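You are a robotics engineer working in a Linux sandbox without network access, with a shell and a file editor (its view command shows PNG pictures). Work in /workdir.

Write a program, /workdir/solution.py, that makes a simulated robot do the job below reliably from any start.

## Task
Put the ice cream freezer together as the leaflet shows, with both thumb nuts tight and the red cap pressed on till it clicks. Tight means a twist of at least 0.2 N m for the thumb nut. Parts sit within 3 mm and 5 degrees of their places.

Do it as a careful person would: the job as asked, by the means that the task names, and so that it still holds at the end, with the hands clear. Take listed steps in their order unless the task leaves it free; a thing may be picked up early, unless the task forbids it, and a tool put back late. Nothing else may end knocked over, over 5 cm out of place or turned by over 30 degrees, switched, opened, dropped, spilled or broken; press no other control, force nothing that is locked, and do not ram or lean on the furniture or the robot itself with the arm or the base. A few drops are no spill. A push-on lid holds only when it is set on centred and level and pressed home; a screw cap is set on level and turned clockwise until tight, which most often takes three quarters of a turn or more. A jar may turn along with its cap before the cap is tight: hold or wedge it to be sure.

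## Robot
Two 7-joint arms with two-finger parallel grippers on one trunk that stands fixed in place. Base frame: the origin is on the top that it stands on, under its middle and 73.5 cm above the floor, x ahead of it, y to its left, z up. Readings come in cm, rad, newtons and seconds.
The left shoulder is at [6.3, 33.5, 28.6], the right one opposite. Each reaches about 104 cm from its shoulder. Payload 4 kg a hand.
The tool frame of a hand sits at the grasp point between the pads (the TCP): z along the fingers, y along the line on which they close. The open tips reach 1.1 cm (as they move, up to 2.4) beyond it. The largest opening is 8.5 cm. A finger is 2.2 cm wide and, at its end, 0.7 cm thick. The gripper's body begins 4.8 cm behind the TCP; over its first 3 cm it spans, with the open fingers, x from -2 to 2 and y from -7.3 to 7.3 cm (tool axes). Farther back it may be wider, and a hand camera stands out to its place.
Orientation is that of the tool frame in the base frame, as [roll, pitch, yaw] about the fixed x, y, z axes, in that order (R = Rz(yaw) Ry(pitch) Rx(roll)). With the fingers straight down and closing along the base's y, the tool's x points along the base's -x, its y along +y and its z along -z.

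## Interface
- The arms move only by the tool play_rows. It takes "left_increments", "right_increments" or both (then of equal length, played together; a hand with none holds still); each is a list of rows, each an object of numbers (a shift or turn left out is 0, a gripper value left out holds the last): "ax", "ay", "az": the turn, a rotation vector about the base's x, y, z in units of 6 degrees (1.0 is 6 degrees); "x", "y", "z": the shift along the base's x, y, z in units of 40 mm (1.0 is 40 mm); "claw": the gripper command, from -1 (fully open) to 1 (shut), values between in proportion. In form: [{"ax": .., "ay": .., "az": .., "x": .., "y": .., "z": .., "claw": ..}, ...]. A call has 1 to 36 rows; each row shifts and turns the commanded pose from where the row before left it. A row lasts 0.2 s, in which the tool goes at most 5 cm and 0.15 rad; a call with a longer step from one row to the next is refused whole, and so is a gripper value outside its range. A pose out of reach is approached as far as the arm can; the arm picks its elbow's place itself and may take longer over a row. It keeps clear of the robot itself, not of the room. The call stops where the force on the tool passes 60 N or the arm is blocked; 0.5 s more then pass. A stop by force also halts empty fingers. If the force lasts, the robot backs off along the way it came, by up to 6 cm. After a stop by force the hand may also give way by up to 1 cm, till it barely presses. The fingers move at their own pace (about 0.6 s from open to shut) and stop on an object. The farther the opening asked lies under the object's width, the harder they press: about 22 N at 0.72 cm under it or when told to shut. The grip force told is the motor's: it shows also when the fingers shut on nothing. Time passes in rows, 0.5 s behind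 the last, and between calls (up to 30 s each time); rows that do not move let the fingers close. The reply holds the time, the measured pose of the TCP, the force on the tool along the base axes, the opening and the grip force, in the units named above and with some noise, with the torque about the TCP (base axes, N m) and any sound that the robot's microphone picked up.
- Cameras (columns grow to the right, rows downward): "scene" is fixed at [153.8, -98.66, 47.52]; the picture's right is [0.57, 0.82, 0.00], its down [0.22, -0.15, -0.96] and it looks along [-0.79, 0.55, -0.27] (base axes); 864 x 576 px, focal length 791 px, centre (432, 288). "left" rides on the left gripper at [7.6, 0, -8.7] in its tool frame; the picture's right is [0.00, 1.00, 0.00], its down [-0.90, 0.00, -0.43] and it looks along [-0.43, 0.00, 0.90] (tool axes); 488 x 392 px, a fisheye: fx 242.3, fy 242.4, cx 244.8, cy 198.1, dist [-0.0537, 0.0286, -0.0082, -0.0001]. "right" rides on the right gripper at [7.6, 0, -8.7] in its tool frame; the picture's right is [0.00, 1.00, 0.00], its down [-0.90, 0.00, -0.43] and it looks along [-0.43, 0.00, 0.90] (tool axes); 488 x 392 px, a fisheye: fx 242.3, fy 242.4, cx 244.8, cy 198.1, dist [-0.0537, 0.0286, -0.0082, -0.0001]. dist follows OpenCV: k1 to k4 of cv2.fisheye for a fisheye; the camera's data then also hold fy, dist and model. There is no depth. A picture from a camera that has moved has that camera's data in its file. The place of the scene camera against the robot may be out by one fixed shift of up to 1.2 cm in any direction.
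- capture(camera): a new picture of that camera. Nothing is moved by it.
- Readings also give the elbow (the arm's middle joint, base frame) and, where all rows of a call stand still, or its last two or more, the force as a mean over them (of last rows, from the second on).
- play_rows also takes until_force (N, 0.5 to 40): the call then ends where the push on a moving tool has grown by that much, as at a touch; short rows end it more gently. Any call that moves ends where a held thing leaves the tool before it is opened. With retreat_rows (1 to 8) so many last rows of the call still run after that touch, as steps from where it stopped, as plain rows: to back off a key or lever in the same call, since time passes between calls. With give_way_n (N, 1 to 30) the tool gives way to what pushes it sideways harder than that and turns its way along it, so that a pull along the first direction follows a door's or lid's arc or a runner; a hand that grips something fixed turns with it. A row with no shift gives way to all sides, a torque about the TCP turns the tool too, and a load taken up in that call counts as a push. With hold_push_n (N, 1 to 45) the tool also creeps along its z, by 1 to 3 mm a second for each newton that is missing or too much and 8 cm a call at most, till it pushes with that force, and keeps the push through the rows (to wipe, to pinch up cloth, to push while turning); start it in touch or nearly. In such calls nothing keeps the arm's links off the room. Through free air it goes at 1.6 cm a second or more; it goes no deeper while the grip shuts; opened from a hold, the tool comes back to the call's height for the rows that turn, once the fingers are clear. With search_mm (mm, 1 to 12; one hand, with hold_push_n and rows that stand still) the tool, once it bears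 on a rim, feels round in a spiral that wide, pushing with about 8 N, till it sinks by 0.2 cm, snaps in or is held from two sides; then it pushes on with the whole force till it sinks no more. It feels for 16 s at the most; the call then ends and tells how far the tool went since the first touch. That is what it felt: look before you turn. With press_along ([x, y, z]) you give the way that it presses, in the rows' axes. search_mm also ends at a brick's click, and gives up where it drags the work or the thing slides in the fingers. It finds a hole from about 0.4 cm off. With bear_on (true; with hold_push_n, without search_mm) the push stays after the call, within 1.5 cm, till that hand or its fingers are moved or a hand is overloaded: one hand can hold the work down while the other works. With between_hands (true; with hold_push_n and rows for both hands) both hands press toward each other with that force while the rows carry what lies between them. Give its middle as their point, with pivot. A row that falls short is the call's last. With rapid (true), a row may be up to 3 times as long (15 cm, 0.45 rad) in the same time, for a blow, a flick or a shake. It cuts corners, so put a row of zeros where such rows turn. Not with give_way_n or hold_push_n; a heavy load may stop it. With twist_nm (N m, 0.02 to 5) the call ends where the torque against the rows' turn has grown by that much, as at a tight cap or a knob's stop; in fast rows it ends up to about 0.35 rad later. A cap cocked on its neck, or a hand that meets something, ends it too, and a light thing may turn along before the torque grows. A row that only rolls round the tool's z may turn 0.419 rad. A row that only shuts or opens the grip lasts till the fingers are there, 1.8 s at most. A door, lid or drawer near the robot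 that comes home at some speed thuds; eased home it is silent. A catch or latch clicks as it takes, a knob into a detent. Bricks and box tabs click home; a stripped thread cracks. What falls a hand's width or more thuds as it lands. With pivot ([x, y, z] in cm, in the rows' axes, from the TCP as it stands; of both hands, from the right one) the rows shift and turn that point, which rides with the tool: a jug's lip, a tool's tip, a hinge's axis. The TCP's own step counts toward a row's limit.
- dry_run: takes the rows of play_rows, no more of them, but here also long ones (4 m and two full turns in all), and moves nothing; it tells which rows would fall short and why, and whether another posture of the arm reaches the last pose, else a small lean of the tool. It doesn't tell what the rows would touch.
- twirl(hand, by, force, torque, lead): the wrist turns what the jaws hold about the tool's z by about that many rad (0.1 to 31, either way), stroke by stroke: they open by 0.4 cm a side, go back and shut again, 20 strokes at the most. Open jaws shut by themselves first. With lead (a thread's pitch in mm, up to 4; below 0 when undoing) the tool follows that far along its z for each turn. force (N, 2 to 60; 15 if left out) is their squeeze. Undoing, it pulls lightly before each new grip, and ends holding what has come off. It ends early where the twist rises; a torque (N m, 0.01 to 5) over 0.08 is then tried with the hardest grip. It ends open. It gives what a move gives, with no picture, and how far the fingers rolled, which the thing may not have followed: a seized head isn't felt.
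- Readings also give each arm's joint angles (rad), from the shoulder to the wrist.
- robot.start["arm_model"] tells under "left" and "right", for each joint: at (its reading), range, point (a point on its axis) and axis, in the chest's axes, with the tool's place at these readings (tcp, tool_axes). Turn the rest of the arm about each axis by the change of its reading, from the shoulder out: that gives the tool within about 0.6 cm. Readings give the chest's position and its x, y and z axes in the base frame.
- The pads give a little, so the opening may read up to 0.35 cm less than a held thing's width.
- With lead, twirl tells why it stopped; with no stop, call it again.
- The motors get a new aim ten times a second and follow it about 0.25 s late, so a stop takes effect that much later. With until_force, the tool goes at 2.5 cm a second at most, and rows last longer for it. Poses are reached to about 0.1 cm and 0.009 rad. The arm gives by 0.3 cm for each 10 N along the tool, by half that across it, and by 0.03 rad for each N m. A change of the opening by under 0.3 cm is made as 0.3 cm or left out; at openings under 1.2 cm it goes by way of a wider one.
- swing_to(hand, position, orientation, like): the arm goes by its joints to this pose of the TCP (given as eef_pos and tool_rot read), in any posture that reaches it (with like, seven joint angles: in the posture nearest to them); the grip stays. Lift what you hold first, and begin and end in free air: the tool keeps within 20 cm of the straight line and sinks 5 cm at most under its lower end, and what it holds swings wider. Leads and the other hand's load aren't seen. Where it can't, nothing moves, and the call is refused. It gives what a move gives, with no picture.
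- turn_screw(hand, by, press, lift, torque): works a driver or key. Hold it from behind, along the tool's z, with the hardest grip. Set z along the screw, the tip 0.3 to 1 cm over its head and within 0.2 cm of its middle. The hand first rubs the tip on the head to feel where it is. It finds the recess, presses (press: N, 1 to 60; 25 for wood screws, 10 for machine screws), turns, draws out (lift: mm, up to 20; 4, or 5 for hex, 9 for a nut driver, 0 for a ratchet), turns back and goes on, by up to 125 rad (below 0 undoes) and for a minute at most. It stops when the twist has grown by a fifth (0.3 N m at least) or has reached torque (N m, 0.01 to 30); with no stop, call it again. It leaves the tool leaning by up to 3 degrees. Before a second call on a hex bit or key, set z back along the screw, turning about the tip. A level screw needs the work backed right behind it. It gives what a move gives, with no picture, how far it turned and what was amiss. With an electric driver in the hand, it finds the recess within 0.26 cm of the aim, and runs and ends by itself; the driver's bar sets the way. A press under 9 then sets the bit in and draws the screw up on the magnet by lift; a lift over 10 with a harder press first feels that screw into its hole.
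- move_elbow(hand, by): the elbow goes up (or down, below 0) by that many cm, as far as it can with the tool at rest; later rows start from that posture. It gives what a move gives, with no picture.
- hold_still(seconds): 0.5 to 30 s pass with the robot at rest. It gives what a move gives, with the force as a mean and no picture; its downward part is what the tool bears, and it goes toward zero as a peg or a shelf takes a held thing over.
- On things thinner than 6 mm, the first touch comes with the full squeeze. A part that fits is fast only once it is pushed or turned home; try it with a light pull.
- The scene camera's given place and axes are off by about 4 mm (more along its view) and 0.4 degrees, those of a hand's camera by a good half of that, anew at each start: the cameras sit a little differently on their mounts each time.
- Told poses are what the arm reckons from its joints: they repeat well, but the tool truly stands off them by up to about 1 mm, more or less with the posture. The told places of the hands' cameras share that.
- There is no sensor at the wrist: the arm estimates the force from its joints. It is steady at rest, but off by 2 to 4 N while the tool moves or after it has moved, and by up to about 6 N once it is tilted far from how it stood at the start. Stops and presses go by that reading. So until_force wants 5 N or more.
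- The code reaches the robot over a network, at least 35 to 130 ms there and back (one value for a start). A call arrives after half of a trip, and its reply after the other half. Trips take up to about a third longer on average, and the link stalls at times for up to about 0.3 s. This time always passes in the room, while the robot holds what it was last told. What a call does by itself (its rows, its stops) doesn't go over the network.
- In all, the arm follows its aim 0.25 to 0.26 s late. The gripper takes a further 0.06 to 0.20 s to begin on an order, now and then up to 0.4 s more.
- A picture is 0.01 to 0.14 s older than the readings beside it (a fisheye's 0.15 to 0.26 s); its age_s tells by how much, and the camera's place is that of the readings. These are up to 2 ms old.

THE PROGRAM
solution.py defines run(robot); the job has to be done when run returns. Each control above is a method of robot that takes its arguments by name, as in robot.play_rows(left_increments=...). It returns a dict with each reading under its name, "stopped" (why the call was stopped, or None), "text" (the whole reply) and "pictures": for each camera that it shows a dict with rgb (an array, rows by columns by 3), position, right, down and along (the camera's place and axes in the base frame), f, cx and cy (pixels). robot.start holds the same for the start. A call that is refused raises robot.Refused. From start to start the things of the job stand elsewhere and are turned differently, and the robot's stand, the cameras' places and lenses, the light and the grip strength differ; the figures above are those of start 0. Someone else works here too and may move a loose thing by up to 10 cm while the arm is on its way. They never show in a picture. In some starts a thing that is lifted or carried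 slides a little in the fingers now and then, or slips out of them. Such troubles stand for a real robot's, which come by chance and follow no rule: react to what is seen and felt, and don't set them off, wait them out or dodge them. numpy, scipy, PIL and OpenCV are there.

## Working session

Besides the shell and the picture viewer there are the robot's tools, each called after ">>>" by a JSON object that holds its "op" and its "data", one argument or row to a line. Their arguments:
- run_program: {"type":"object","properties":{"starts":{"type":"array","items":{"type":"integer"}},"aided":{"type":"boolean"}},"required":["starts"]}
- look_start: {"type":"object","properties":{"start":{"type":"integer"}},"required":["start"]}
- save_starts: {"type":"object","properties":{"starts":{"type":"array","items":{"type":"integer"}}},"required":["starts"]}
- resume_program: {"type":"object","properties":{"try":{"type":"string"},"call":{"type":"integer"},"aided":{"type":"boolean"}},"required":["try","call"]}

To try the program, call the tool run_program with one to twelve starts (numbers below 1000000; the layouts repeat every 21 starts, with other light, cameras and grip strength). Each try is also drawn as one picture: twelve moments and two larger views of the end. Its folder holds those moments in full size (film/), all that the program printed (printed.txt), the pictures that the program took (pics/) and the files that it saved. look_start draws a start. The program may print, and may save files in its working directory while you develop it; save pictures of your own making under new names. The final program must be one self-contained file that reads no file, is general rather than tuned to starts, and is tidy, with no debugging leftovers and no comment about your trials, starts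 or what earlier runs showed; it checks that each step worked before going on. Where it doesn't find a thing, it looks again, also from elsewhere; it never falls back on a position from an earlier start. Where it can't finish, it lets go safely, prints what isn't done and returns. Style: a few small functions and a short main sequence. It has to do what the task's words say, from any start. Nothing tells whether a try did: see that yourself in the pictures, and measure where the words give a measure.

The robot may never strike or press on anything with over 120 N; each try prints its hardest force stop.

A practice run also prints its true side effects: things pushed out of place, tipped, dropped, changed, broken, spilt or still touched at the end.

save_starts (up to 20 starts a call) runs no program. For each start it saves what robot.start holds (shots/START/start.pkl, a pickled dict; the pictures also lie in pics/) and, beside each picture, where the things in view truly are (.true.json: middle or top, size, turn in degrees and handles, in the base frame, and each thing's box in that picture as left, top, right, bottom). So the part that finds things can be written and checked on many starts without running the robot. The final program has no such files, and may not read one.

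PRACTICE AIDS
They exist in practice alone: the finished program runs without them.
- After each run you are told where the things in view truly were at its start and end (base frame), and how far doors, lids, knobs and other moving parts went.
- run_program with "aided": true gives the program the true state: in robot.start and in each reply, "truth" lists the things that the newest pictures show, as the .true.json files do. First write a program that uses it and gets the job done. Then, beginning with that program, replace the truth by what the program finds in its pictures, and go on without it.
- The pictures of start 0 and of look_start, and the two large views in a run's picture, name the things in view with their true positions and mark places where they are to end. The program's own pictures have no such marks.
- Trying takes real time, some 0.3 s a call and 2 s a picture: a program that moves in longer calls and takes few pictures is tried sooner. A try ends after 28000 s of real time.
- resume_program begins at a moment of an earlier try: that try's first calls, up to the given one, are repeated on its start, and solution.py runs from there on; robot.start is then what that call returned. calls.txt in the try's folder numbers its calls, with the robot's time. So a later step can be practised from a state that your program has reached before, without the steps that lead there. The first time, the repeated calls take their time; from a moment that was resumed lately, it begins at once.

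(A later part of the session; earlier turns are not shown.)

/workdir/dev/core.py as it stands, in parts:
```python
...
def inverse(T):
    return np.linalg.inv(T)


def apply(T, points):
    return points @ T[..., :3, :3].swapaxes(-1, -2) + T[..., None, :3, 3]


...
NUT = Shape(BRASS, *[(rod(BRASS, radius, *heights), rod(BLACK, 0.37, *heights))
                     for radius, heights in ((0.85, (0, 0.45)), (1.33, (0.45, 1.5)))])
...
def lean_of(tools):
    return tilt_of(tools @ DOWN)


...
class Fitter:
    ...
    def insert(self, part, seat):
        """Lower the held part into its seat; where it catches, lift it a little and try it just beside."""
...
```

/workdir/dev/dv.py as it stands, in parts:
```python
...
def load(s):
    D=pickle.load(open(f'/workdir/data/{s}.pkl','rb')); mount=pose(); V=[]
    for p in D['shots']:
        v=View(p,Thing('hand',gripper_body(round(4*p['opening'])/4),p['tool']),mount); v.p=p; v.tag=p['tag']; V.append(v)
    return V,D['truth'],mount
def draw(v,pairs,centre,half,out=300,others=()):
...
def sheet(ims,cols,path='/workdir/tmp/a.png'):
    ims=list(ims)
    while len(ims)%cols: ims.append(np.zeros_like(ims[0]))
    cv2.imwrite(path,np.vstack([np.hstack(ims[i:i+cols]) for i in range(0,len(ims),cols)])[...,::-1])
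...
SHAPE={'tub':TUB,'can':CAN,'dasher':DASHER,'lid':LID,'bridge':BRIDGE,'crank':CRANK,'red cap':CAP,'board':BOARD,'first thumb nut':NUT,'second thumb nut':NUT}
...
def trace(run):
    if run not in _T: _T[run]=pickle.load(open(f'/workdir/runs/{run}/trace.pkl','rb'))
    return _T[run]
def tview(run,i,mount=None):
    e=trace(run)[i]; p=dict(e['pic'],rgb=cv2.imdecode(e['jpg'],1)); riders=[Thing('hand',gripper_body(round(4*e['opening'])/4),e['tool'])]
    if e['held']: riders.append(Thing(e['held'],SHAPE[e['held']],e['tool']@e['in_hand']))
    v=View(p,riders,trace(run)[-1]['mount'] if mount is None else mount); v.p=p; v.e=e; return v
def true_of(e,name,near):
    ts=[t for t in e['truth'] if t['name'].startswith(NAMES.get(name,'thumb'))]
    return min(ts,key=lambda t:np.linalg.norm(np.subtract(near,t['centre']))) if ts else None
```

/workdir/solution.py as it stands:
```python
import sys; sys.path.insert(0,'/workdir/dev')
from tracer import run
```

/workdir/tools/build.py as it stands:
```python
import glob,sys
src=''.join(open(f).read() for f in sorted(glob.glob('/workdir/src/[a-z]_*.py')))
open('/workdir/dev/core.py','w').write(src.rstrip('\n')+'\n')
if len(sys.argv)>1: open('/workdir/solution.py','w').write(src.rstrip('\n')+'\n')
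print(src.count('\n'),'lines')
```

```bash
cd /workdir && grep -h "pick opening\|> pick" runs/030_start*/log.txt | awk '{$1="";$2="";$3="";$4="";print}' | paste - - | sort | uniq -c | head -40; grep -A11 "survey mount" runs/030_start7/log.txt | cut -c1-170; sed -n '/> mount first thumb nut/,/> tighten/p' runs/030_start7/log.txt | cut -c1-230 | head -30
```

```text
      1     > pick bridge	    > pick bridge
      1     > pick can	    pick opening 0.35
      1     > pick can	    pick opening 0.43
      4     > pick dasher	    pick opening 1.08
      1     > pick lid	    pick opening 2.67
      1     opening 2.01	    > pick can
      1     opening 2.51	    pick red cap
      1     opening 2.58	    pick second thumb nut
      3     opening 2.59	    pick first thumb nut
      1     opening 2.74	    pick crank
      1     opening 2.75	    > pick can
      1     opening 3.19	    pick first thumb nut
      1     pick opening 0.42	    > pick dasher
      1     pick opening 0.44	    > pick dasher
      1     pick opening 1.06	    > pick lid
      1     pick opening 1.08	
      3     pick opening 1.08	    > pick dasher
      1     pick opening 2.77	    pick bridge
      1     pick opening 2.81	    > pick lid
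      1     pick opening 3.21	    pick first thumb nut
[  90.6  126 #50]  survey mount [ 0.11  0.13 -0.15 -0.2   0.12  0.02]
      tub [ 49.78 -19.63  10.  ] tilt 0.1 yaw 92.4 | err [-0.12 -0.13 -0.  ] true tilt 0 yaw -88.0
      can [ 32.45 -20.78   7.4 ] tilt 0.2 yaw -158.4 | err [-0.05 -0.08  0.1 ] true tilt 0 yaw -3.0
      dasher [ 18.25 -14.97  10.33] tilt 0.1 yaw 100.5 | err [-0.05 -0.07  0.03] true tilt 0 yaw -79.0
      lid [ 24.21 -34.59   2.43] tilt 1.0 yaw 118.9 | err [-0.09 -0.09  0.03] true tilt 0 yaw -22.0
      bridge [ 83.6  -24.31   2.22] tilt 0.5 yaw 153.3 | err [-0.   -0.01 -0.08] true tilt 0 yaw -27.0
      first thumb nut [ 71.93 -14.62   1.81] tilt 3.0 yaw -153.7 | err [-0.07 -0.02 -0.19] true tilt 0 yaw 10.0
      second thumb nut [ 45.79 -36.11   1.96] tilt 4.0 yaw 27.7 | err [-0.01 -0.11 -0.04] true tilt 0 yaw 50.0
      crank [ 81.08 -36.14   4.  ] tilt 0.5 yaw 64.7 | err [-0.12 -0.04 -0.1 ] true tilt 0 yaw 65.0
      red cap [ 32.77 -29.38   2.04] tilt 4.2 yaw 47.4 | err [-0.03 -0.08 -0.06] true tilt 0 yaw -7.0
[  90.6  126 #50]  > mount can
[  90.6  126 #50]   > locate can
[1178.6 1158 #885]  > mount first thumb nut
[1178.6 1158 #885]   > locate first thumb nut
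[1212.8 1174 #898]    search q 0.63 fit 0.63/16 p131-133 first thumb nut [ 72.   -14.69   1.96] tilt 1.3 yaw -28.0 | err [-0.   -0.09 -0.04] true tilt 0 yaw 10.0
[1212.8 1174 #898]   choose_grasp (np.int64(1080), True) cost 0.0 lean 0 tool tilt 1 q [0.3 1.2 0.  0.7 0.  1.2 0. ]
[1212.8 1174 #898]   > pick first thumb nut
[1218.2 1176 #902]    track True fit 0.59/1 p134 first thumb nut [ 71.99 -14.66   1.96] tilt 1.3 yaw -28.0 | err [-0.01 -0.06 -0.04] true tilt 0 yaw 10.0
[1223.8 1177 #904]    lower touched False short [-0.    0.02  0.02] F [-0.8 -0.9  0.3]
[1228.5 1182 #908]    gauge_load firm 0.55 slid 0.69 p135 in hand [ 0.28 -0.01  2.62] z [-0.9  0.1] first thumb nut [ 72.14 -14.64   5.17] tilt 1.6 yaw -28.2 | err [ 0.14 -0.04  0.27] true tilt 0 yaw 19.0
[1228.5 1182 #908]   pick opening 2.58
[1228.5 1182 #908]   > sight first thumb nut
[1240.5 1192 #917]    gauge_load firm 0.60 slid 0.61 p137 in hand [ 0.28 -0.02  2.61] z [-0.85  0.11] first thumb nut [47.19 -6.55 23.26] tilt 0.3 yaw -12.4 | err [0.09 0.05 0.26] true tilt 1 yaw 34.0
[1240.5 1192 #917]    track True fit 0.70/1 p137 tub [ 49.78 -19.67  10.  ] tilt 0.2 yaw 92.2 | err [-0.12 -0.17 -0.  ] true tilt 0 yaw -88.0
[1240.5 1192 #917]    track True fit 0.52/21 p137 tub [ 49.8  -19.67  10.  ] tilt 0.2 yaw 92.2 | err [-0.1  -0.17 -0.  ] true tilt 0 yaw -88.0
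[1242.1 1193 #918]   > insert first thumb nut
[1252.7 1199 #923]    lower touched True short [-0.07 -0.04  1.42] F [ 0.  -0.6  1.7] part at [49.36 -9.8  19.02]
[1254.8 1201 #926]    gauge_load firm 0.54 slid 0.55 p138 in hand [ 0.29 -0.02  2.61] z [-0.84  0.11] first thumb nut [49.26 -9.91 20.29] tilt 0.3 yaw -12.7 | err [ 0.06 -0.01  0.19] true tilt 1 yaw 34.0
[1261.0 1205 #931]    lower touched True short [ 0.04 -0.06  1.42] F [-1.6 -0.3  1.5] part at [49.45 -9.87 19.02]
[1262.9 1208 #934]    gauge_load firm 0.52 slid 0.56 p139 in hand [ 0.29 -0.02  2.61] z [-0.81  0.14] first thumb nut [49.33 -9.99 20.29] tilt 0.3 yaw -12.6 | err [0.13 0.01 0.29] true tilt 1 yaw 34.0
[1269.0 1212 #939]    lower touched True short [0.01 0.04 1.42] F [-1.5 -1.   0.7] part at [49.39 -9.65 19.02]
[1271.0 1214 #942]    gauge_load firm 0.55 slid 0.57 p140 in hand [ 0.29 -0.02  2.61] z [-0.78  0.14] first thumb nut [49.3  -9.74 20.27] tilt 0.5 yaw -12.9 | err [0.1  0.06 0.27] true tilt 1 yaw 33.0
[1276.9 1217 #947]    lower touched True short [ 0.02 -0.06  1.44] F [-0.4  0.6  1.2] part at [49.56 -9.85 19.04]
[1278.9 1219 #950]    gauge_load firm 0.54 slid 0.55 p141 in hand [ 0.28 -0.01  2.61] z [-0.75  0.14] first thumb nut [49.42 -9.97 20.31] tilt 0.5 yaw -13.0 | err [0.12 0.03 0.31] true tilt 1 yaw 33.0
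[1284.9 1223 #955]    lower touched True short [-0.02  0.01  1.42] F [-1.7 -0.7  0.4] part at [49.28 -9.82 19.02]
[1286.9 1225 #958]    gauge_load firm 0.53 slid 0.57 p142 in hand [ 0.3  -0.02  2.61] z [-0.7   0.15] first thumb nut [49.19 -9.92 20.29] tilt 0.5 yaw -12.9 | err [ 0.09 -0.02  0.29] true tilt 1 yaw 33.0
[1292.8 1229 #963]    lower touched True short [-0.06  0.05  1.44] F [-1.  -0.2  1.4] part at [49.43 -9.6  19.04]
[1294.8 1231 #966]    gauge_load firm 0.54 slid 0.56 p143 in hand [ 0.29 -0.01  2.61] z [-0.67  0.17] first thumb nut [49.35 -9.71 20.29] tilt 0.2 yaw -12.9 | err [ 0.15 -0.01  0.29] true tilt 1 yaw 33.0
[1300.8 1236 #971]    lower touched True short [ 0.02 -0.03  1.41] F [-0.9  0.2  0.8] part at [49.47 -9.91 19.01]
[1302.7 1238 #974]    gauge_load firm 0.49 slid 0.54 p144 in hand [ 0.28 -0.01  2.61] z [-0.68  0.17] first thumb nut [ 49.37 -10.03  20.3 ] tilt 0.2 yaw -12.9 | err [ 0.17 -0.03  0.2 ] true tilt 1 yaw 33.0
[1308.6 1242 #979]    lower touched True short [0.02 0.02 1.41] F [-1.  -0.6  0.3] part at [49.3  -9.68 19.01]
[1310.6 1244 #982]    gauge_load firm 0.57 slid 0.59 p145 in hand [ 0.29 -0.02  2.6 ] z [-0.65  0.18] first thumb nut [49.22 -9.75 20.32] tilt 0.3 yaw -12.8 | err [0.12 0.05 0.22] true tilt 1 yaw 33.0
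```

```bash
cd /workdir && cat dev/dims.py | head -60; cat tools/par.sh; cat dev/collect.py | head -60
```

```text
from vis import *
D=dict(
 tub=dict(R=8.45,Ri=7.6,H=13.0,Rb=7.5,e0=8.4,e1=11.4,ew=1.5,ez0=11.0,ez1=15.0,sx=9.9,sr=0.45,sz=17.6,ringr=4.35,ringR=4.65,ringz=2.4),
 can=dict(R=4.2,Ri=3.9,H=12.2),
 lid=dict(R=4.65,h=1.0,kr=1.4,H=2.3,hr=0.58),
 bridge=dict(L=11.3,w=1.6,h=1.0,br=1.5,H=2.2,hr=0.58,sx=9.9,sr=0.5),
 nut=dict(R=1.28,hr=0.4,H=1.5),
 cap=dict(R=1.0,h=1.4,r=0.6,H=1.8),
 crank=dict(R=1.25,hr=0.5,h=1.5,aw=0.6,ah=0.6,al=6.8,kx=6.2,r0=0.5,r1=1.05,z1=4.3,r2=0.62,H=5.7,rm=0.85,zm=2.8,r3=0.95,z3=5.1),
 dasher=dict(sr=0.5,z1=15.4,hr=0.5,z2=17.0,tr=0.35,H=18.2,fw=3.7,ft=0.3,fz=9.0,bar=0.7,gw=2.4,gz=5.5),
)
def build(name,d):
    g=type('g',(),d)
    if name=='tub':
        return [lathe([(0,0),(g.Rb,0),(g.R,g.H),(g.Ri,g.H),(g.Rb-g.R+g.Ri+0.08,1.2),(0,1.2)],16),tube(g.ringr,g.ringR,1.2,g.ringz),
            box(g.e0,g.e1,-g.ew,g.ew,g.ez0,g.ez1),box(-g.e1,-g.e0,-g.ew,g.ew,g.ez0,g.ez1),tube(0,g.sr,14,g.sz,at=(g.sx,0)),tube(0,g.sr,14,g.sz,at=(-g.sx,0))]
    if name=='can': return [lathe([(0,0),(g.R,0),(g.R,g.H),(g.Ri,g.H),(g.Ri,0.3),(0,0.3)])]
    if name=='lid': return [lathe([(g.hr,0),(g.R,0),(g.R,g.h),(g.kr,g.h),(g.kr,g.H),(g.hr,g.H)])]
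    if name=='bridge': return [box(-g.L,g.L,-g.w,g.w,0,g.h),tube(g.hr,g.br,g.h,g.H),tube(0,g.sr,g.h-0.01,g.h+0.002,at=(g.sx,0)),tube(0,g.sr,g.h-0.01,g.h+0.002,at=(-g.sx,0))]
    if name=='nut': return [tube(g.hr,g.R,0,g.H)]
    if name=='cap': return [lathe([(0,0),(g.R,0),(g.R,g.h),(g.r,g.H),(0,g.H)])]
    if name=='crank': return [tube(g.hr,g.R,0,g.h,sides=6,turn=0),box(0.9,g.al,-g.aw,g.aw,0,g.ah),lathe([(0,0.3),(g.r0,0.3),(g.rm,g.zm),(g.r1,g.z1),(g.r3,g.z3),(g.r2,g.H),(0,g.H)],at=(g.kx,0))]
    if name=='dasher':
        o=[tube(0,g.sr,0,g.z1),tube(0,g.hr,g.z1,g.z2,sides=6),tube(0,g.tr,g.z2,g.H)]
        o+=[box(-g.fw,g.fw,-g.ft,g.ft,0,g.bar),box(-g.fw,g.fw,-g.ft,g.ft,g.fz-g.bar,g.fz),box(g.fw-g.bar,g.fw,-g.ft,g.ft,0,g.fz),box(-g.fw,g.bar-g.fw,-g.ft,g.ft,0,g.fz)]
        o+=[box(-g.ft,g.ft,-3.65,3.65,0,g.bar),box(-g.ft,g.ft,-g.gw,g.gw,g.gz-g.bar,g.gz),box(-g.ft,g.ft,g.gw-g.bar,g.gw,0,g.gz),box(-g.ft,g.ft,-g.gw,g.bar-g.gw,0,g.gz)]
        return o
#!/bin/bash
cd /workdir; export OMP_NUM_THREADS=1; rm -f tmp/a0.png tmp/a6.png; t=$1; shift
python $t "$@" 0 1 2 3 4 > tmp/o1 2>&1 & python $t "$@" 6 7 8 18 19 20 > tmp/o2 2>&1; wait; cat tmp/o1 tmp/o2
python - <<'F'
import cv2,numpy as np
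a=[cv2.imread(f'/workdir/tmp/a{k}.png') for k in (0,6) if __import__('os').path.exists(f'/workdir/tmp/a{k}.png')]
if a: cv2.imwrite('/workdir/tmp/a.png',np.vstack(a))
F
from core import *
import pickle,time
SH={'pine':TUB,'cream can':CAN,'dasher':DASHER,'can lid':LID,'top b':BRIDGE,'freezer crank':CRANK,'thumb':NUT,'crank cap':CAP,'blue':BOARD}
def from_truth(t):
    for k,s in SH.items():
        if t['name'].startswith(k):
            R=turn(np.radians(t['yaw'])*Z)
            if t['tilt']>60: R=R@turn(np.radians(t['tilt'])*X)
            return Thing(t['name'],s,pose(t['centre'])@R@pose(-s.middle))
def run(robot):
    arm=Arm(robot,'right'); left=Arm(robot,'left'); shots=[]; t0=time.time()
    arm.call('hold_still',seconds=0.5)
    left.move(pose([0,0,46-left.tool[2,3]])@left.tool); left.move(pose([40,24,46],left.tool[:3,:3]))
    tr=robot.capture(camera='scene')['truth']; alltruth={(t['name'],tuple(t['centre'])):t for t in tr+robot.start['truth'] if 'size' in t}
    board=Thing('board',BOARD); m=Mover(arm,board,[])
    def snap(tag):
        arm.call('hold_still',seconds=0.5); r=robot.capture(camera='right'); p=dict(r['pictures']['right'])
        p.update(tag=tag,tool=arm.tool,opening=arm.opening,truth=r['truth'],q=arm.read('joint angles')); shots.append(p)
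        for t in r['truth']:
            if 'size' in t and not any(n==t['name'] and np.linalg.norm(np.subtract(c,t['centre']))<0.5 for n,c in alltruth): alltruth[t['name'],tuple(t['centre'])]=t
        print(tag,arm.tool[:3,3].round(1),arm.read('joint angles').round(1),arm.reply['time_s'],round(time.time()-t0),file=open('log.txt','a'))
        return p['position']
    def views(tag,target,dist,n,subject=None,spins=None):
        eyes=[]
        for i in range(n):
            try:
                m.face(np.array(target,float),dist,eyes,subject,spins[i] if spins else None); eyes.append(snap(tag))
            except Trouble as e: print(tag,e)
    for x in (85,58,31,4): views('survey',(x,-22,0),38,2)
    things=[t for t in map(from_truth,alltruth.values()) if t]
    board.pose=[t for t in things if t.shape is BOARD][0].pose; m.things=[t for t in things if t.shape is not BOARD]
    for t in m.things:
        if t.shape is TUB: views(t.name,t.centre,28,4,t,(-2.3,-0.8,0.8,2.3))
        else: views(t.name,t.centre,17+t.shape.radius,3,t)
    pickle.dump(dict(shots=shots,truth=list(alltruth.values())),open('data.pkl','wb'))
    print('done',len(shots),arm.reply['time_s'],round(time.time()-t0))
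```

```bash
cd /workdir && python tools/build.py && cat > tools/u1.py <<'E'
import sys; sys.path.insert(0,'/workdir/dev')
from dv import *
for run in sys.argv[1:]:
    last=None
    for i,e in enumerate(trace(run)):
        if not e['held']: last=None; continue
        sh=SHAPE[e['held']]; est=(e['tool']@e['in_hand'])[:3]@np.append(sh.middle,1)
        t=true_of(e,e['held'],est)
        if t is None: continue
        c=apply(inverse(e['tool']),np.array([t['centre']]))[0]
        if last is None or np.abs(c-last).max()>0.2: print(run,i,e['n'],e['held'],'NEW' if last is None else 'jump',c,'est',e['in_hand'][:3]@np.append(sh.middle,1),'tilt',t['tilt'],'tool',np.degrees(lean_of(e['tool'])).round(1)); last=c
E
python tools/u1.py 030_start1 030_start7 030_start9 030_start13; grep -h -B6 "slipped\|left the" runs/030_start*/log.txt | cut -c1-190 | head -60
```

```text
1294 lines
030_start1 16 79 can NEW [-0.03 -3.95  6.04] est [-0.08 -4.14  6.01] tilt 0 tool 0.6
030_start7 16 73 can NEW [ 0.03 -4.05  5.95] est [ 0.   -4.17  5.91] tilt 0 tool 0.2
030_start7 25 121 dasher NEW [ 0.06 -0.02  5.42] est [-0.06  0.01  5.27] tilt 0 tool 0.4
030_start7 40 218 lid NEW [ 0.34 -0.11  2.9 ] est [0.18 0.01 2.95] tilt 0 tool 15.9
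030_start7 50 292 lid jump [ 0.57 -0.02  2.86] est [0.45 0.01 2.8 ] tilt 5 tool 27.1
030_start7 80 523 lid NEW [ 0.25 -0.11  2.78] est [0.01 0.08 2.64] tilt 0 tool 1.2
030_start7 118 799 bridge NEW [ 0.33 -0.09  1.7 ] est [0.18 0.02 1.57] tilt 0 tool 14.3
030_start7 135 908 first thumb nut NEW [ 0.15 -0.1   2.13] est [-0.01  0.03  2.1 ] tilt 0 tool 1.4
030_start7 156 1069 second thumb nut NEW [ 0.17 -0.08  2.24] est [ 0.03 -0.    2.18] tilt 1 tool 1.7
030_start7 168 1159 second thumb nut jump [ 0.28 -0.11  2.48] est [0.55 0.01 1.88] tilt 1 tool 6.5
030_start7 171 1183 second thumb nut jump [0.37 0.   2.83] est [0.62 0.04 2.24] tilt 1 tool 16.4
030_start7 182 1270 crank NEW [3.78 0.02 1.14] est [3.4  0.06 1.16] tilt 0 tool 14.8
030_start7 193 1333 red cap NEW [ 0.15 -0.05  2.03] est [-0.03 -0.05  2.03] tilt 0 tool 1.6
030_start9 19 90 can NEW [ 0.11 -4.14  6.01] est [ 0.   -4.09  5.9 ] tilt 0 tool 0.1
030_start9 28 138 dasher NEW [-0.04 -0.    5.22] est [0.02 0.03 5.18] tilt 0 tool 0.4
030_start9 33 162 dasher NEW [ 0.05 -0.02  5.21] est [0.02 0.03 5.2 ] tilt 0 tool 0.2
030_start9 39 201 dasher NEW [-0.31 -0.04  4.4 ] est [ 0.04 -0.01  5.28] tilt 0 tool 0.9
030_start9 42 219 dasher jump [ 0.11 -0.11  4.33] est [-1.01  0.2   7.18] tilt 42 tool 31.6
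030_start9 43 227 dasher jump [ 1.16 -0.09  3.88] est [1.01 0.04 7.26] tilt 42 tool 2.9
030_start9 55 299 dasher NEW [-3.94  0.06  1.16] est [-4.03  0.01  1.14] tilt 145 tool 61.8
030_start13 16 73 can NEW [ 0.02 -4.23  5.89] est [ 0.01 -4.2   5.93] tilt 0 tool 0.5
030_start13 25 125 dasher NEW [ 0.11 -0.06  5.12] est [-0.04  0.03  5.11] tilt 0 tool 0.3
030_start13 31 161 dasher NEW [-0.03 -0.12  6.77] est [0.05 0.02 5.26] tilt 0 tool 0.2
030_start13 48 252 dasher NEW [-4.   -0.1   1.83] est [-4.04  0.02  1.69] tilt 101 tool 10.7
030_start13 53 283 dasher NEW [ 0.24 -0.09  5.27] est [ 0.05 -0.02  5.26] tilt 0 tool 0.3
030_start13 62 333 lid NEW [ 0.1  -0.17  2.95] est [0.15 0.04 2.99] tilt 0 tool 14.8
030_start13 83 473 bridge NEW [ 0.01 -0.02  1.64] est [-0.09  0.03  1.61] tilt 0 tool 14.9
030_start13 84 481 bridge jump [ 0.1  -0.09  2.24] est [-0.05 -0.02  1.6 ] tilt 1 tool 14.9
030_start13 94 538 first thumb nut NEW [ 0.01 -0.1   2.23] est [-0.01  0.02  2.17] tilt 3 tool 4.5
030_start13 114 692 first thumb nut jump [-0.07 -0.16  1.97] est [ 0.21 -0.05  1.82] tilt 3 tool 4.3
030_start13 136 863 first thumb nut NEW [-0.14 -0.13  2.12] est [-0.07 -0.04  2.08] tilt 0 tool 5.6
030_start13 142 905 first thumb nut jump [-0.22 -0.14  2.36] est [ 0.12 -0.06  1.7 ] tilt 3 tool 2.4
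030_start13 165 1089 first thumb nut jump [-0.24 -0.18  2.61] est [ 0.16 -0.06  2.  ] tilt 2 tool 1.5
030_start13 169 1121 first thumb nut jump [-0.22 -0.14  2.4 ] est [-0.07 -0.06  2.19] tilt 3 tool 4.9
030_start13 181 1214 first thumb nut NEW [-0.11 -0.04  2.15] est [0.05 0.04 2.11] tilt 1 tool 4.7
030_start13 206 1407 first thumb nut jump [-0.07 -0.15  1.95] est [ 0.26 -0.05  1.83] tilt 7 tool 3.0
030_start13 218 1500 first thumb nut NEW [-0.06 -0.15  2.17] est [-0.01  0.02  2.11] tilt 0 tool 1.3
030_start13 223 1534 first thumb nut jump [-0.28 -0.13  2.24] est [ 0.03 -0.07  1.88] tilt 1 tool 2.4
030_start13 229 1582 first thumb nut jump [-0.32 -0.16  2.47] est [ 0.09 -0.05  1.88] tilt 1 tool 2.5
030_start13 234 1622 first thumb nut jump [-0.35 -0.11  2.72] est [-0.02 -0.04  2.14] tilt 1 tool 8.6
030_start13 241 1678 first thumb nut jump [-0.53 -0.17  3.02] est [-0.2  -0.04  2.5 ] tilt 1 tool 17.1
[ 150.6  151 #69]   > pick can
[ 155.9  154 #73]    track True fit 0.68/1 p15 can [ 29.48 -10.33   7.34] tilt 0.6 yaw -150.8 | err [-0.02 -0.13  0.04] true tilt 0 yaw 97.0
[ 161.0  157 #75]    lower touched False short [-0.03  0.01  0.08] F [-0.1  2.5  1.8]
[ 164.8  160 #79]    gauge_load firm 0.71 slid 0.68 p16 in hand [-0.17 -3.98 12.11] z [ 0.78 -0.08] can [ 29.47 -10.35  10.33] tilt 0.8 yaw -152.1 | err [-0.03 -0.05  0.03] true tilt 0 yaw 9
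[ 164.8  160 #79]   pick opening 0.43
[ 164.8  160 #79]   > sight can
[ 167.6  165 #81]       ~ swing_to ['heard: thud'] stopped (right hand): the held thing left the tool; the commanded pose is now the measured one
[ 169.6  165 #81]    !  sight it slipped out of the fingers
--
[ 870.4  730 #420]   > locate bridge
[ 901.6  747 #435]    search q 0.76 fit 0.76/16 p75-77 bridge [ 75.52 -15.65   2.33] tilt 0.4 yaw 114.1 | err [ 0.02 -0.05  0.03] true tilt 0 yaw -66.0
[ 901.6  747 #435]   choose_grasp (np.int64(3), True) cost 0.0 lean 15 tool tilt 15 q [ 0.4  1.3  0.   0.5  0.3  1.3 -1.6]
[ 901.6  747 #435]   > pick bridge
[ 925.2  758 #441]    track True fit 0.70/1 p78 bridge [ 75.52 -15.61   2.33] tilt 0.4 yaw 114.1 | err [ 0.02 -0.01  0.03] true tilt 0 yaw -66.0
[ 930.6  760 #443]    lower touched False short [-0.03  0.06 -0.04] F [-1.4  1.2  1.7]
[ 935.2  764 #446]    !  pick it slipped out of the fingers
--
[2384.8 2062 #1659]    lower touched True short [0.05 0.07 1.2 ] F [-2.5  0.1  0. ] part at [ 45.13 -23.41  18.8 ]
[2386.7 2065 #1662]    gauge_load firm 0.49 slid 0.53 p239 in hand [-0.19 -0.05  3.03] z [12.7  0.4] first thumb nut [ 45.29 -23.56  19.8 ] tilt 0.4 yaw 177.1 | err [ 0.29 -0.06  0.7 ] true 
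[2392.8 2071 #1667]    lower touched True short [-0.04 -0.01  1.24] F [-3.8 -0.6  0.9] part at [ 44.9  -23.88  18.84]
[2394.7 2074 #1670]    gauge_load firm 0.47 slid 0.54 p240 in hand [-0.42 -0.04  3.22] z [16.55  0.26] first thumb nut [ 44.88 -24.07  19.56] tilt 3.7 yaw 177.0 | err [ 0.18 -0.07  0.46] tru
[2400.8 2080 #1675]    lower touched True short [-0.04 -0.02  1.08] F [-2.3  0.   1.4] part at [ 44.63 -23.56  18.68]
[2402.7 2083 #1678]    gauge_load firm 0.46 slid 0.58 p241 in hand [-0.97  0.03  3.31] z [31.86 -2.12] first thumb nut [ 44.52 -23.8   19.4 ] tilt 16.9 yaw 177.4 | err [-0.08 -0.2   0.3 ] tr
[2404.0 2086 #1680]       ~ play_rows [] stopped in row 1 (right hand): the held thing left the tool; the commanded pose is now the measured one
[2408.6 2087 #1683]    !  insert it slipped out of the fingers
--
[ 268.9  251 #128]   > pick dasher
[ 276.5  254 #132]    track True fit 0.56/16 p27 dasher [29.61 -9.64 10.3 ] tilt 0.1 yaw -29.2 | err [ 0.01 -0.04  0.  ] true tilt 0 yaw -29.0
[ 282.3  258 #134]    lower touched False short [ 0.    0.   -0.03] F [ 0.1 -2.   2.6]
[ 286.2  263 #138]    gauge_load firm 0.53 slid 0.54 p28 in hand [-0.01  0.04 14.29] z [-0.16 -0.18] dasher [29.61 -9.72 13.33] tilt 0.2 yaw -29.3 | err [ 0.01 -0.02  0.03] true tilt 0 yaw -
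[ 286.2  263 #138]   pick opening 1.08
[ 286.2  263 #138]   > sight dasher
[ 286.2  265 #139]       ~ play_rows ['heard: thud'] stopped in row 10 (right hand): the held thing left the tool; the commanded pose is now the measured one
[ 289.1  265 #139]    !  sight it slipped out of the fingers
```

```bash
cd /workdir && sed -n '/#125\]/,/#200\]/p' runs/030_start13/log.txt | cut -c1-220 | head -40;  sed -n '/#473\]/,/#510\]/p' runs/030_start13/log.txt | cut -c1-220 | head -24
```

```text
[ 257.2  244 #125]    gauge_load firm 0.55 slid 0.56 p25 in hand [-0.02 -0.03 14.21] z [-0.14 -0.05] dasher [30.01 -7.85 13.3 ] tilt 0.3 yaw 117.0 | err [ 0.01 -0.15  0.  ] true tilt 0 yaw -63.0
[ 257.2  244 #125]   pick opening 1.08
[ 257.2  244 #125]   > sight dasher
[ 273.0  260 #134]    gauge_load firm 0.48 slid 0.54 p27 in hand [-0.06 -0.03 14.31] z [-0.01  0.01] dasher [ 58.04 -18.88  29.14] tilt 0.1 yaw -7.5 | err [-0.06 -0.08 -0.16] true tilt 0 yaw 172.0
[ 273.0  260 #134]    track True fit 0.87/1 p27 tub [ 54.59 -23.73  10.  ] tilt 0.0 yaw 177.1 | err [ 0.09 -0.03 -0.  ] true tilt 0 yaw 177.0
[ 273.0  260 #134]    track True fit 0.83/1 p27 can [ 54.69 -23.78   8.7 ] tilt 0.3 yaw 85.8 | err [0.09 0.02 0.  ] true tilt 0 yaw -109.0
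[ 275.4  262 #135]   > insert dasher
[ 310.1  290 #143]    lower touched True short [-0.02  0.    0.71] F [-0.2  2.   3.2] part at [ 54.7  -23.86   3.21]
[ 319.5  296 #151]   track True fit 0.84/1 p29 tub [ 54.53 -23.74  10.  ] tilt 0.0 yaw 177.0 | err [ 0.03 -0.04 -0.  ] true tilt 0 yaw 177.0
[ 319.5  297 #151]   track True fit 0.45/21 p29 dasher [ 54.67 -23.95  12.46] tilt 0.5 yaw -5.3 | err [-0.03 -0.05  0.36] true tilt 0 yaw 174.0
[ 319.5  297 #151]   is_seated False off seat [ 0.04 -0.06  0.36] off tub [ 0.12 -0.13]
[ 319.5  297 #151]   choose_grasp (np.int64(936), True) cost 0.0 lean 0 tool tilt 0 q [ 0.2  0.6  0.   1.5 -0.   1.  -0. ]
[ 319.5  297 #151]   > pick dasher
[ 327.3  301 #155]    track True fit 0.43/21 p30 dasher [ 54.82 -23.97  12.46] tilt 0.3 yaw -5.2 | err [ 0.12 -0.07  0.36] true tilt 0 yaw 174.0
[ 333.1  304 #157]    lower touched False short [-0.04  0.05  0.04] F [0.  0.1 2.7]
[ 337.3  309 #161]    gauge_load firm 0.25 slid 0.39 p31 in hand [-15.78  -0.28  15.69] z [53.78  2.61] dasher [ 47.76 -25.51   8.17] tilt 69.8 yaw -29.8 | err [-7.04 -1.51 -5.83] true tilt 0 yaw 172.0
[ 337.3  309 #161]   pick opening 1.08
[ 337.3  309 #161]   > set_down
[ 382.5  345 #167]    lower touched False short [-0.02  0.1  -0.07] F [-0.4 -0.1  1.1] part at [ 27.92 -19.5    1.86]
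[ 382.5  346 #168]       ~ play_rows ['heard: thud'] 
[ 385.8  347 #169]   > locate dasher
[ 409.9  366 #184]    search q 0.57 fit 0.59/55 p32-34 dasher [ 36.69 -22.98   3.12] tilt 100.2 yaw 16.2 | err [ 0.09  0.02 -0.08] true tilt 100 yaw -164.0
[ 438.7  387 #197]    search q 0.55 fit 0.57/76 p35-37 dasher [ 36.67 -23.01   3.1 ] tilt 100.5 yaw -163.6 | err [ 0.07 -0.01 -0.1 ] true tilt 100 yaw -164.0
[ 438.7  388 #197]   > recover
[ 448.9  392 #199]   > locate dasher
[ 473.4  412 #212]    search q 0.34 fit 0.39/76 p38-40 dasher [ 36.43 -21.71   3.38] tilt 102.3 yaw 17.3 | err [-0.17  1.29  0.18] true tilt 100 yaw -164.0
[ 504.4  435 #225]    search q 0.55 fit 0.57/76 p41-43 dasher [ 36.71 -23.04   3.14] tilt 99.8 yaw -163.5 | err [ 0.11 -0.04 -0.06] true tilt 100 yaw -164.0
[ 504.4  435 #225]   > recover
[ 515.1  440 #227]   > locate dasher
[ 539.8  460 #240]    search q 0.51 fit 0.53/76 p44-46 dasher [ 36.67 -22.99   3.28] tilt 99.4 yaw -164.1 | err [0.07 0.01 0.08] true tilt 100 yaw -164.0
[ 539.8  461 #240]   choose_grasp (np.int64(1460), False) cost 2.4 lean 90 tool tilt 11 q [ 0.   0.5  0.   2.4 -0.7  0.3 -0.7]
[ 539.8  461 #240]   > pick dasher
[ 562.2  472 #246]    track True fit 0.56/21 p47 dasher [ 36.6  -22.84   3.3 ] tilt 99.3 yaw -164.1 | err [-0.    0.16  0.1 ] true tilt 100 yaw -164.0
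[ 568.1  474 #248]    lower touched False short [ 0.01  0.07 -0.01] F [-0.7 -1.   1.4]
[ 572.0  478 #252]    gauge_load firm 0.46 slid 0.52 p48 in hand [-13.06  -0.02   1.97] z [57.28 -0.09] dasher [ 36.64 -23.06   6.27] tilt 97.8 yaw -164.8 | err [-0.06 -0.06  0.07] true tilt 101 yaw -163.0
[ 572.0  478 #252]   pick opening 1.08
[ 572.0  478 #252]   > set_down
[ 604.8  502 #256]    lower touched False short [-0.08  0.06 -0.04] F [-0.9  1.2  2.9] part at [ 31.01 -17.76   2.82]
[ 608.2  505 #258]   > locate dasher
[ 632.8  520 #273]    search q 0.62 fit 0.62/16 p49-51 dasher [ 28.25 -16.15  10.33] tilt 0.1 yaw -74.7 | err [ 0.05 -0.05  0.03] true tilt 0 yaw -75.0
[ 993.1  797 #473]    gauge_load firm 0.62 slid 0.62 p83 in hand [ 0.23 -0.03  2.67] z [-14.71   0.13] bridge [ 75.72 -15.55   5.25] tilt 0.1 yaw -66.4 | err [ 0.02 -0.05  0.05] true tilt 0 yaw -67.0
[ 993.1  797 #473]   pick opening 3.21
[ 993.1  797 #473]   > sight bridge
[1009.8  811 #483]    gauge_load firm 0.33 slid 0.44 p85 in hand [0.24 0.03 2.88] z [-13.95  -0.31] bridge [ 54.38 -28.02  23.36] tilt 1.0 yaw 177.8 | err [-0.02 -0.12  0.46] true tilt 1 yaw 177.0
[1009.8  811 #483]    track True fit 0.81/1 p85 tub [ 54.58 -23.75  10.  ] tilt 0.1 yaw 177.0 | err [ 0.08 -0.05 -0.  ] true tilt 0 yaw 177.0
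[1009.8  811 #483]    track True fit 0.81/1 p85 tub [ 54.58 -23.75  10.  ] tilt 0.1 yaw 177.0 | err [ 0.08 -0.05 -0.  ] true tilt 0 yaw 177.0
[1011.6  812 #484]   > insert bridge
[1022.1  820 #489]    lower touched True short [-0.06  0.06  3.03] F [-0.4  0.8  0.1] part at [ 54.5  -23.7   18.93]
[1024.0  823 #492]    gauge_load firm 0.41 slid 0.48 p86 in hand [0.3  0.   3.07] z [-14.1   -0.73] bridge [ 54.59 -23.81  20.21] tilt 0.7 yaw 176.6 | err [-0.01 -0.11  0.21] true tilt 1 yaw 176.0
[1030.3  828 #497]    lower touched True short [-0.02  0.03  2.82] F [ 0.5  2.  -1.6] part at [ 54.5  -23.76  18.72]
[1032.3  830 #500]    gauge_load firm 0.48 slid 0.71 p87 in hand [ 0.36 -0.05  3.28] z [-15.28  -0.18] bridge [ 54.58 -23.86  20.01] tilt 1.5 yaw 176.8 | err [-0.02 -0.06  0.01] true tilt 2 yaw 177.0
[1041.9  839 #505]    lower touched True short [0.   0.01 0.51] F [1.2 1.6 0. ] part at [ 54.58 -23.67  16.41]
[1052.2  845 #513]   track True fit 0.84/1 p89 tub [ 54.57 -23.74  10.  ] tilt 0.1 yaw 177.0 | err [-0.03 -0.04 -0.  ] true tilt 0 yaw 177.0
[1052.2  845 #513]   track True fit 0.75/1 p89 bridge [ 54.65 -23.81  17.5 ] tilt 0.3 yaw 177.3 | err [-0.05 -0.11  0.  ] true tilt 0 yaw 177.0
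[1052.2  845 #513]   is_seated True off seat [ 0.09 -0.06  0.  ] off tub [ 0.07 -0.07]
[1052.2  845 #513]  > mount first thumb nut
[1052.2  845 #513]   > locate first thumb nut
[1100.2  870 #528]    search q 0.62 fit 0.62/16 p90-92 first thumb nut [ 49.56 -36.96   1.99] tilt 4.7 yaw 30.0 | err [ 0.06 -0.06 -0.01] true tilt 0 yaw -160.0
[1100.2  870 #528]   choose_grasp (np.int64(792), True) cost 0.0 lean 0 tool tilt 5 q [-0.1  0.7 -0.   1.9 -0.1  0.5  0.5]
[1100.2  870 #528]   > pick first thumb nut
[1105.7  873 #532]    track True fit 0.55/21 p93 first thumb nut [ 49.52 -36.93   1.99] tilt 4.7 yaw 30.0 | err [ 0.02 -0.03 -0.01] true tilt 0 yaw -160.0
[1111.3  875 #534]    lower touched False short [-0.04  0.02  0.03] F [-1.6  0.6  0.6]
[1115.3  879 #538]    gauge_load firm 0.48 slid 0.61 p94 in hand [ 0.15 -0.05  2.57] z [3.14 0.67] first thumb nut [ 49.77 -36.93   5.31] tilt 2.4 yaw 29.8 | err [ 0.17 -0.03  0.41] true tilt 3 yaw -166.0
[1115.3  879 #538]   pick opening 2.59
```

```bash
cd /workdir && cat > tools/u2.py <<'E'
import sys; sys.path.insert(0,'/workdir/dev')
from dv import *
ims=[]
for run,i in (('030_start13',25),('030_start13',27),('030_start13',28),('030_start13',29),('030_start13',31),('030_start13',24)):
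    v=tview(run,i); ims.append(cv2.resize(v.p['rgb'],None,fx=1.25,fy=1.25,interpolation=cv2.INTER_CUBIC))
sheet(ims,3)
E
python tools/u2.py
```

```text
(no output)
```

View /workdir/tmp/a.png

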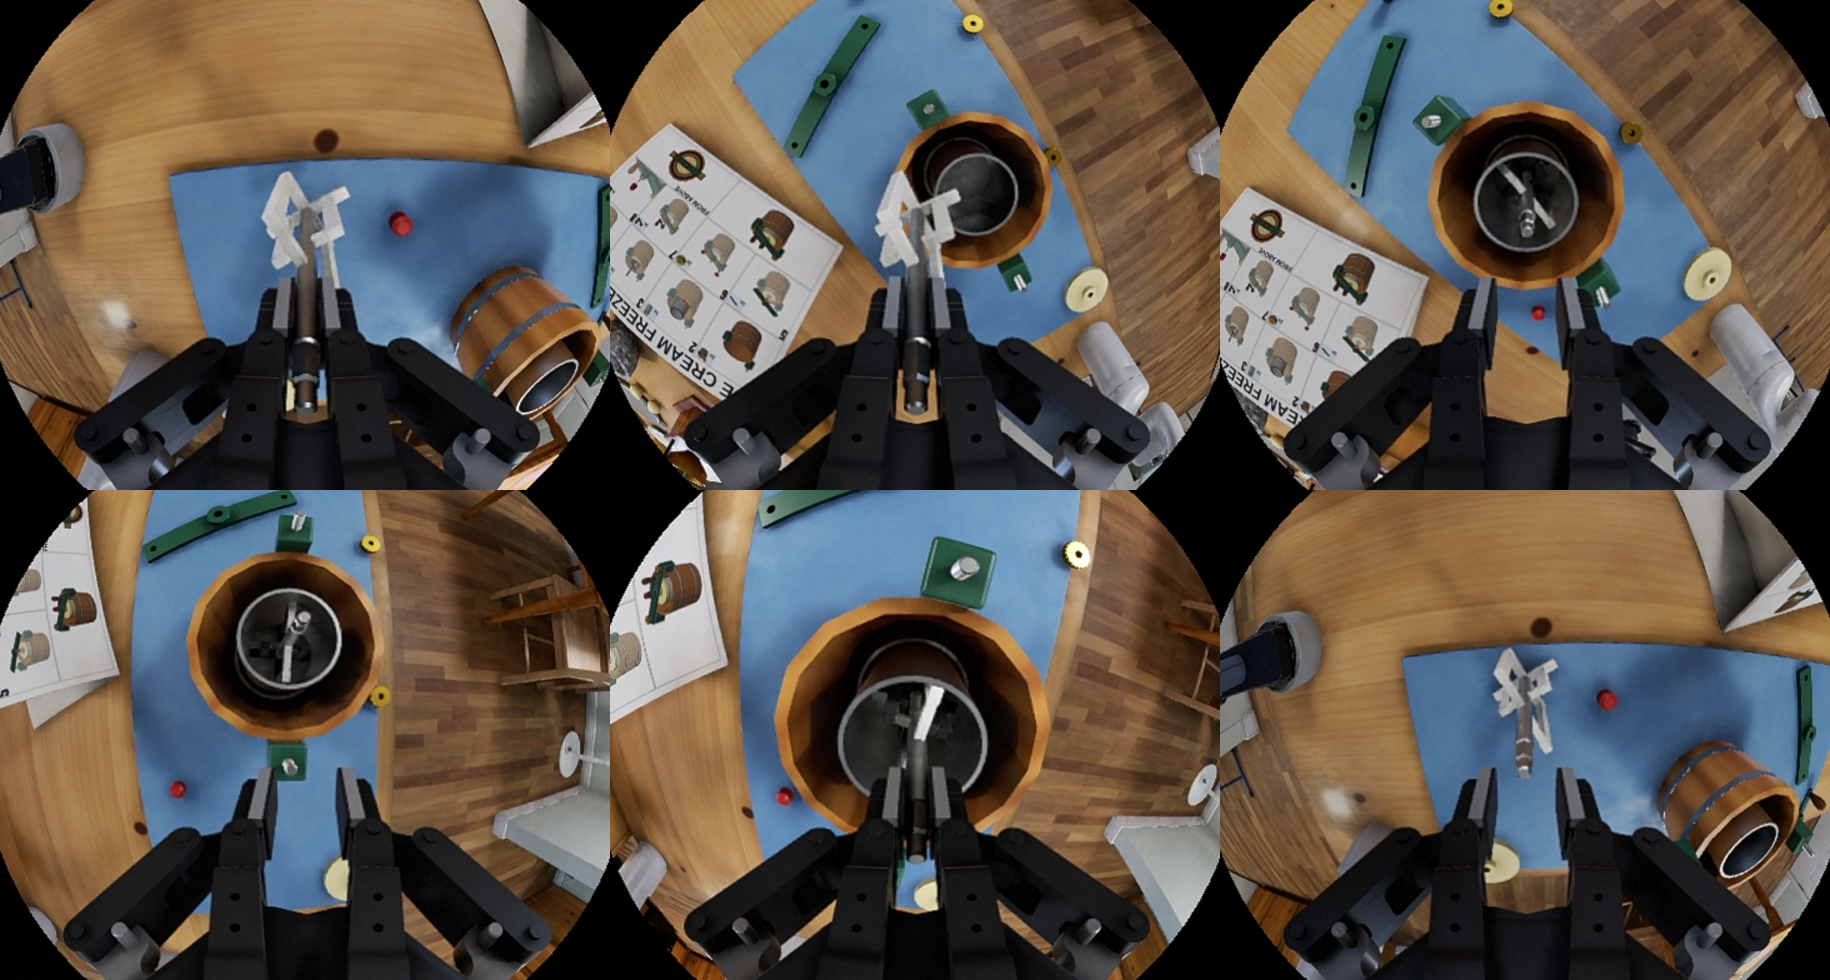

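```bash
cd /workdir && cat runs/030_start1/printed.txt | cut -c1-330 | head; tail -12 runs/030_start1/calls.txt | cut -c1-300; tail -25 runs/030_start1/log.txt | cut -c1-200; cat runs/030_start9/printed.txt | cut -c1-330;  tail -5 runs/030_start9/calls.txt | cut -c1-300
```

```text
can: it slipped out of the fingers
can: swing_to was refused: it found no way there; nothing moved
can: swing_to was refused: it found no way there; nothing moved
can: swing_to was refused: it found no way there; nothing moved
can: swing_to was refused: it found no way there; nothing moved
can: swing_to was refused: it found no way there; nothing moved
can: swing_to was refused: it found no way there; nothing moved
can: swing_to was refused: it found no way there; nothing moved
Traceback (most recent call last):
  File "/workdir/dev/tracer.py", line 80, in run
185 351.3 s play_rows
186 352.4 s play_rows
187 353.2 s play_rows
188 354.3 s play_rows
189 355.3 s play_rows
190 356.1 s play_rows
191 357.4 s play_rows
192 358.3 s play_rows
193 359.1 s play_rows
194 360.6 s play_rows
195 361.4 s play_rows
196 362.2 s play_rows
[ 353.2  293 #187]   > locate can
[ 354.3  294 #188]    !  locate swing_to was refused: it found no way there; nothing moved
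[ 354.3  294 #188]   > recover
[ 356.1  295 #190]   > locate can
[ 357.4  296 #191]    !  locate swing_to was refused: it found no way there; nothing moved
[ 357.4  296 #191]   > recover
[ 359.1  297 #193]   > locate can
[ 360.6  298 #194]    !  locate swing_to was refused: it found no way there; nothing moved
[ 360.6  298 #194]   > recover
[ 362.2  299 #196]   !  mount the can could not be put on
[ 362.2  299 #196]  Traceback (most recent call last):
  File "/workdir/dev/tracer.py", line 80, in run
    try: (main or core.run)(Robot(robot))
         ~~~~~~~~~~~~~~~~~~^^^^^^^^^^^^^^
  File "/workdir/dev/core.py", line 1291, in run
    fitter.mount(part)
    ~~~~~~~~~~~~^^^^^^
  File "/workdir/dev/tracer.py", line 24, in g
    try: r=f(self,*a,**k)
           ~^^^^^^^^^^^^^
  File "/workdir/dev/core.py", line 1247, in mount
    raise Trouble(f"the {part.name} could not be put on")
core.Trouble: the can could not be put on

[ 362.2  299 #196]  end
dasher: it slipped out of the fingers
dasher: swing_to was refused: it found no way there; nothing moved
 self.check(self.arm.swing(leg))
               ~~~~~~~~~~~~~~^^^^^
  File "/workdir/dev/core.py", line 739, in swing
    return self.call("swing_to", hand=self.side, position=goal[:3, 3].tolist(), like=joints.tolist(),
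           ~~~~~~~~~^^^^^^^^^^^^^^^^^^^^^^^^^^^^^^^^^^^^^^^^^^^^^^^^^^^^^^^^^^^^^^^^^^^^^^^^^^^^^^^^^
                     orientation=Rotation.from_matrix(goal[:3, :3]).as_euler("xyz").tolist())
                     ^^^^^^^^^^^^^^^^^^^^^^^^^^^^^^^^^^^^^^^^^^^^^^^^^^^^^^^^^^^^^^^^^^^^^^^^
  File "/workdir/dev/core.py", line 709, in call
    raise Trouble(f"{control} was refused: {refusal}") from refusal
core.Trouble: swing_to was refused: it found no way there; nothing moved

298 604.9 s hold_still
299 604.9 s capture
300 607.9 s play_rows
301 608.6 s play_rows
302 609.5 s play_rows
```

```bash
cd /workdir && python - <<'E'
import pickle,numpy as np
s=pickle.load(open('shots/0/start.pkl','rb'))
m=s['arm_model']['right']
for k,v in m.items(): print(k,np.round(v,3).tolist())
print(s['text'][:1500])
E
```

```text
at [-0.219, 0.288, 0.499, 1.417, -0.137, 1.471, -2.426]
range [[-3.054, 3.054], [-2.199, 2.199], [-3.054, 3.054], [0.035, 2.531], [-3.054, 3.054], [-2.042, 2.042], [-3.054, 3.054]]
point [[6.0, -33.0, -12.83], [5.88, -33.52, 0.0], [11.57, -35.45, 20.18], [17.8, -36.26, 40.26], [33.87, -49.38, 38.1], [41.84, -56.27, 37.05], [41.85, -56.27, 20.3]]
axis [[0.0, 0.0, 1.0], [0.218, 0.976, 0.0], [-0.277, 0.062, -0.959], [0.639, 0.757, -0.136], [-0.751, 0.652, 0.1], [0.656, 0.755, -0.0], [0.0, 0.0, 1.0]]Traceback (most recent call last):
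  File "<stdin>", line 4, in <module>
    return _wrapfunc(a, 'round', decimals=decimals, out=out)
    return _wrapit(obj, method, *args, **kwds)
    result = getattr(arr, method)(*args, **kwds)
numpy._core._exceptions._UFuncOutputCastingError: Cannot cast ufunc 'multiply' output from dtype('float64') to dtype('bool') with casting rule 'same_kind'
```

```bash
cd /workdir && cat > tools/u3.py <<'E'
import sys; sys.path.insert(0,'/workdir/dev')
from dv import *
ims=[]
for run,i in (('030_start7',135),('030_start7',137),('030_start13',94),('030_start7',156),('030_start7',134),('030_start7',131)):
    v=tview(run,i); e=v.e
    name=e['held'] or 'first thumb nut'
    T=v.riders[1].pose if e['held'] else e['things'][name]
    c=apply(T,NUT.middle[None])[0]; half=2.0*242/np.linalg.norm(c-v.eye)
    ims.append(draw(v,[],c,half,420))
for run,i in (('030_start7',193),('030_start7',182),('030_start7',40)):
    v=tview(run,i); e=v.e; T=v.riders[1].pose; sh=v.riders[1].shape
    c=apply(T,sh.middle[None])[0]; half=1.3*sh.radius*242/np.linalg.norm(c-v.eye)
    ims.append(draw(v,[(sh,T)],c,half,420))
sheet(ims,3)
E
python tools/u3.py
```

```text
(no output)
```

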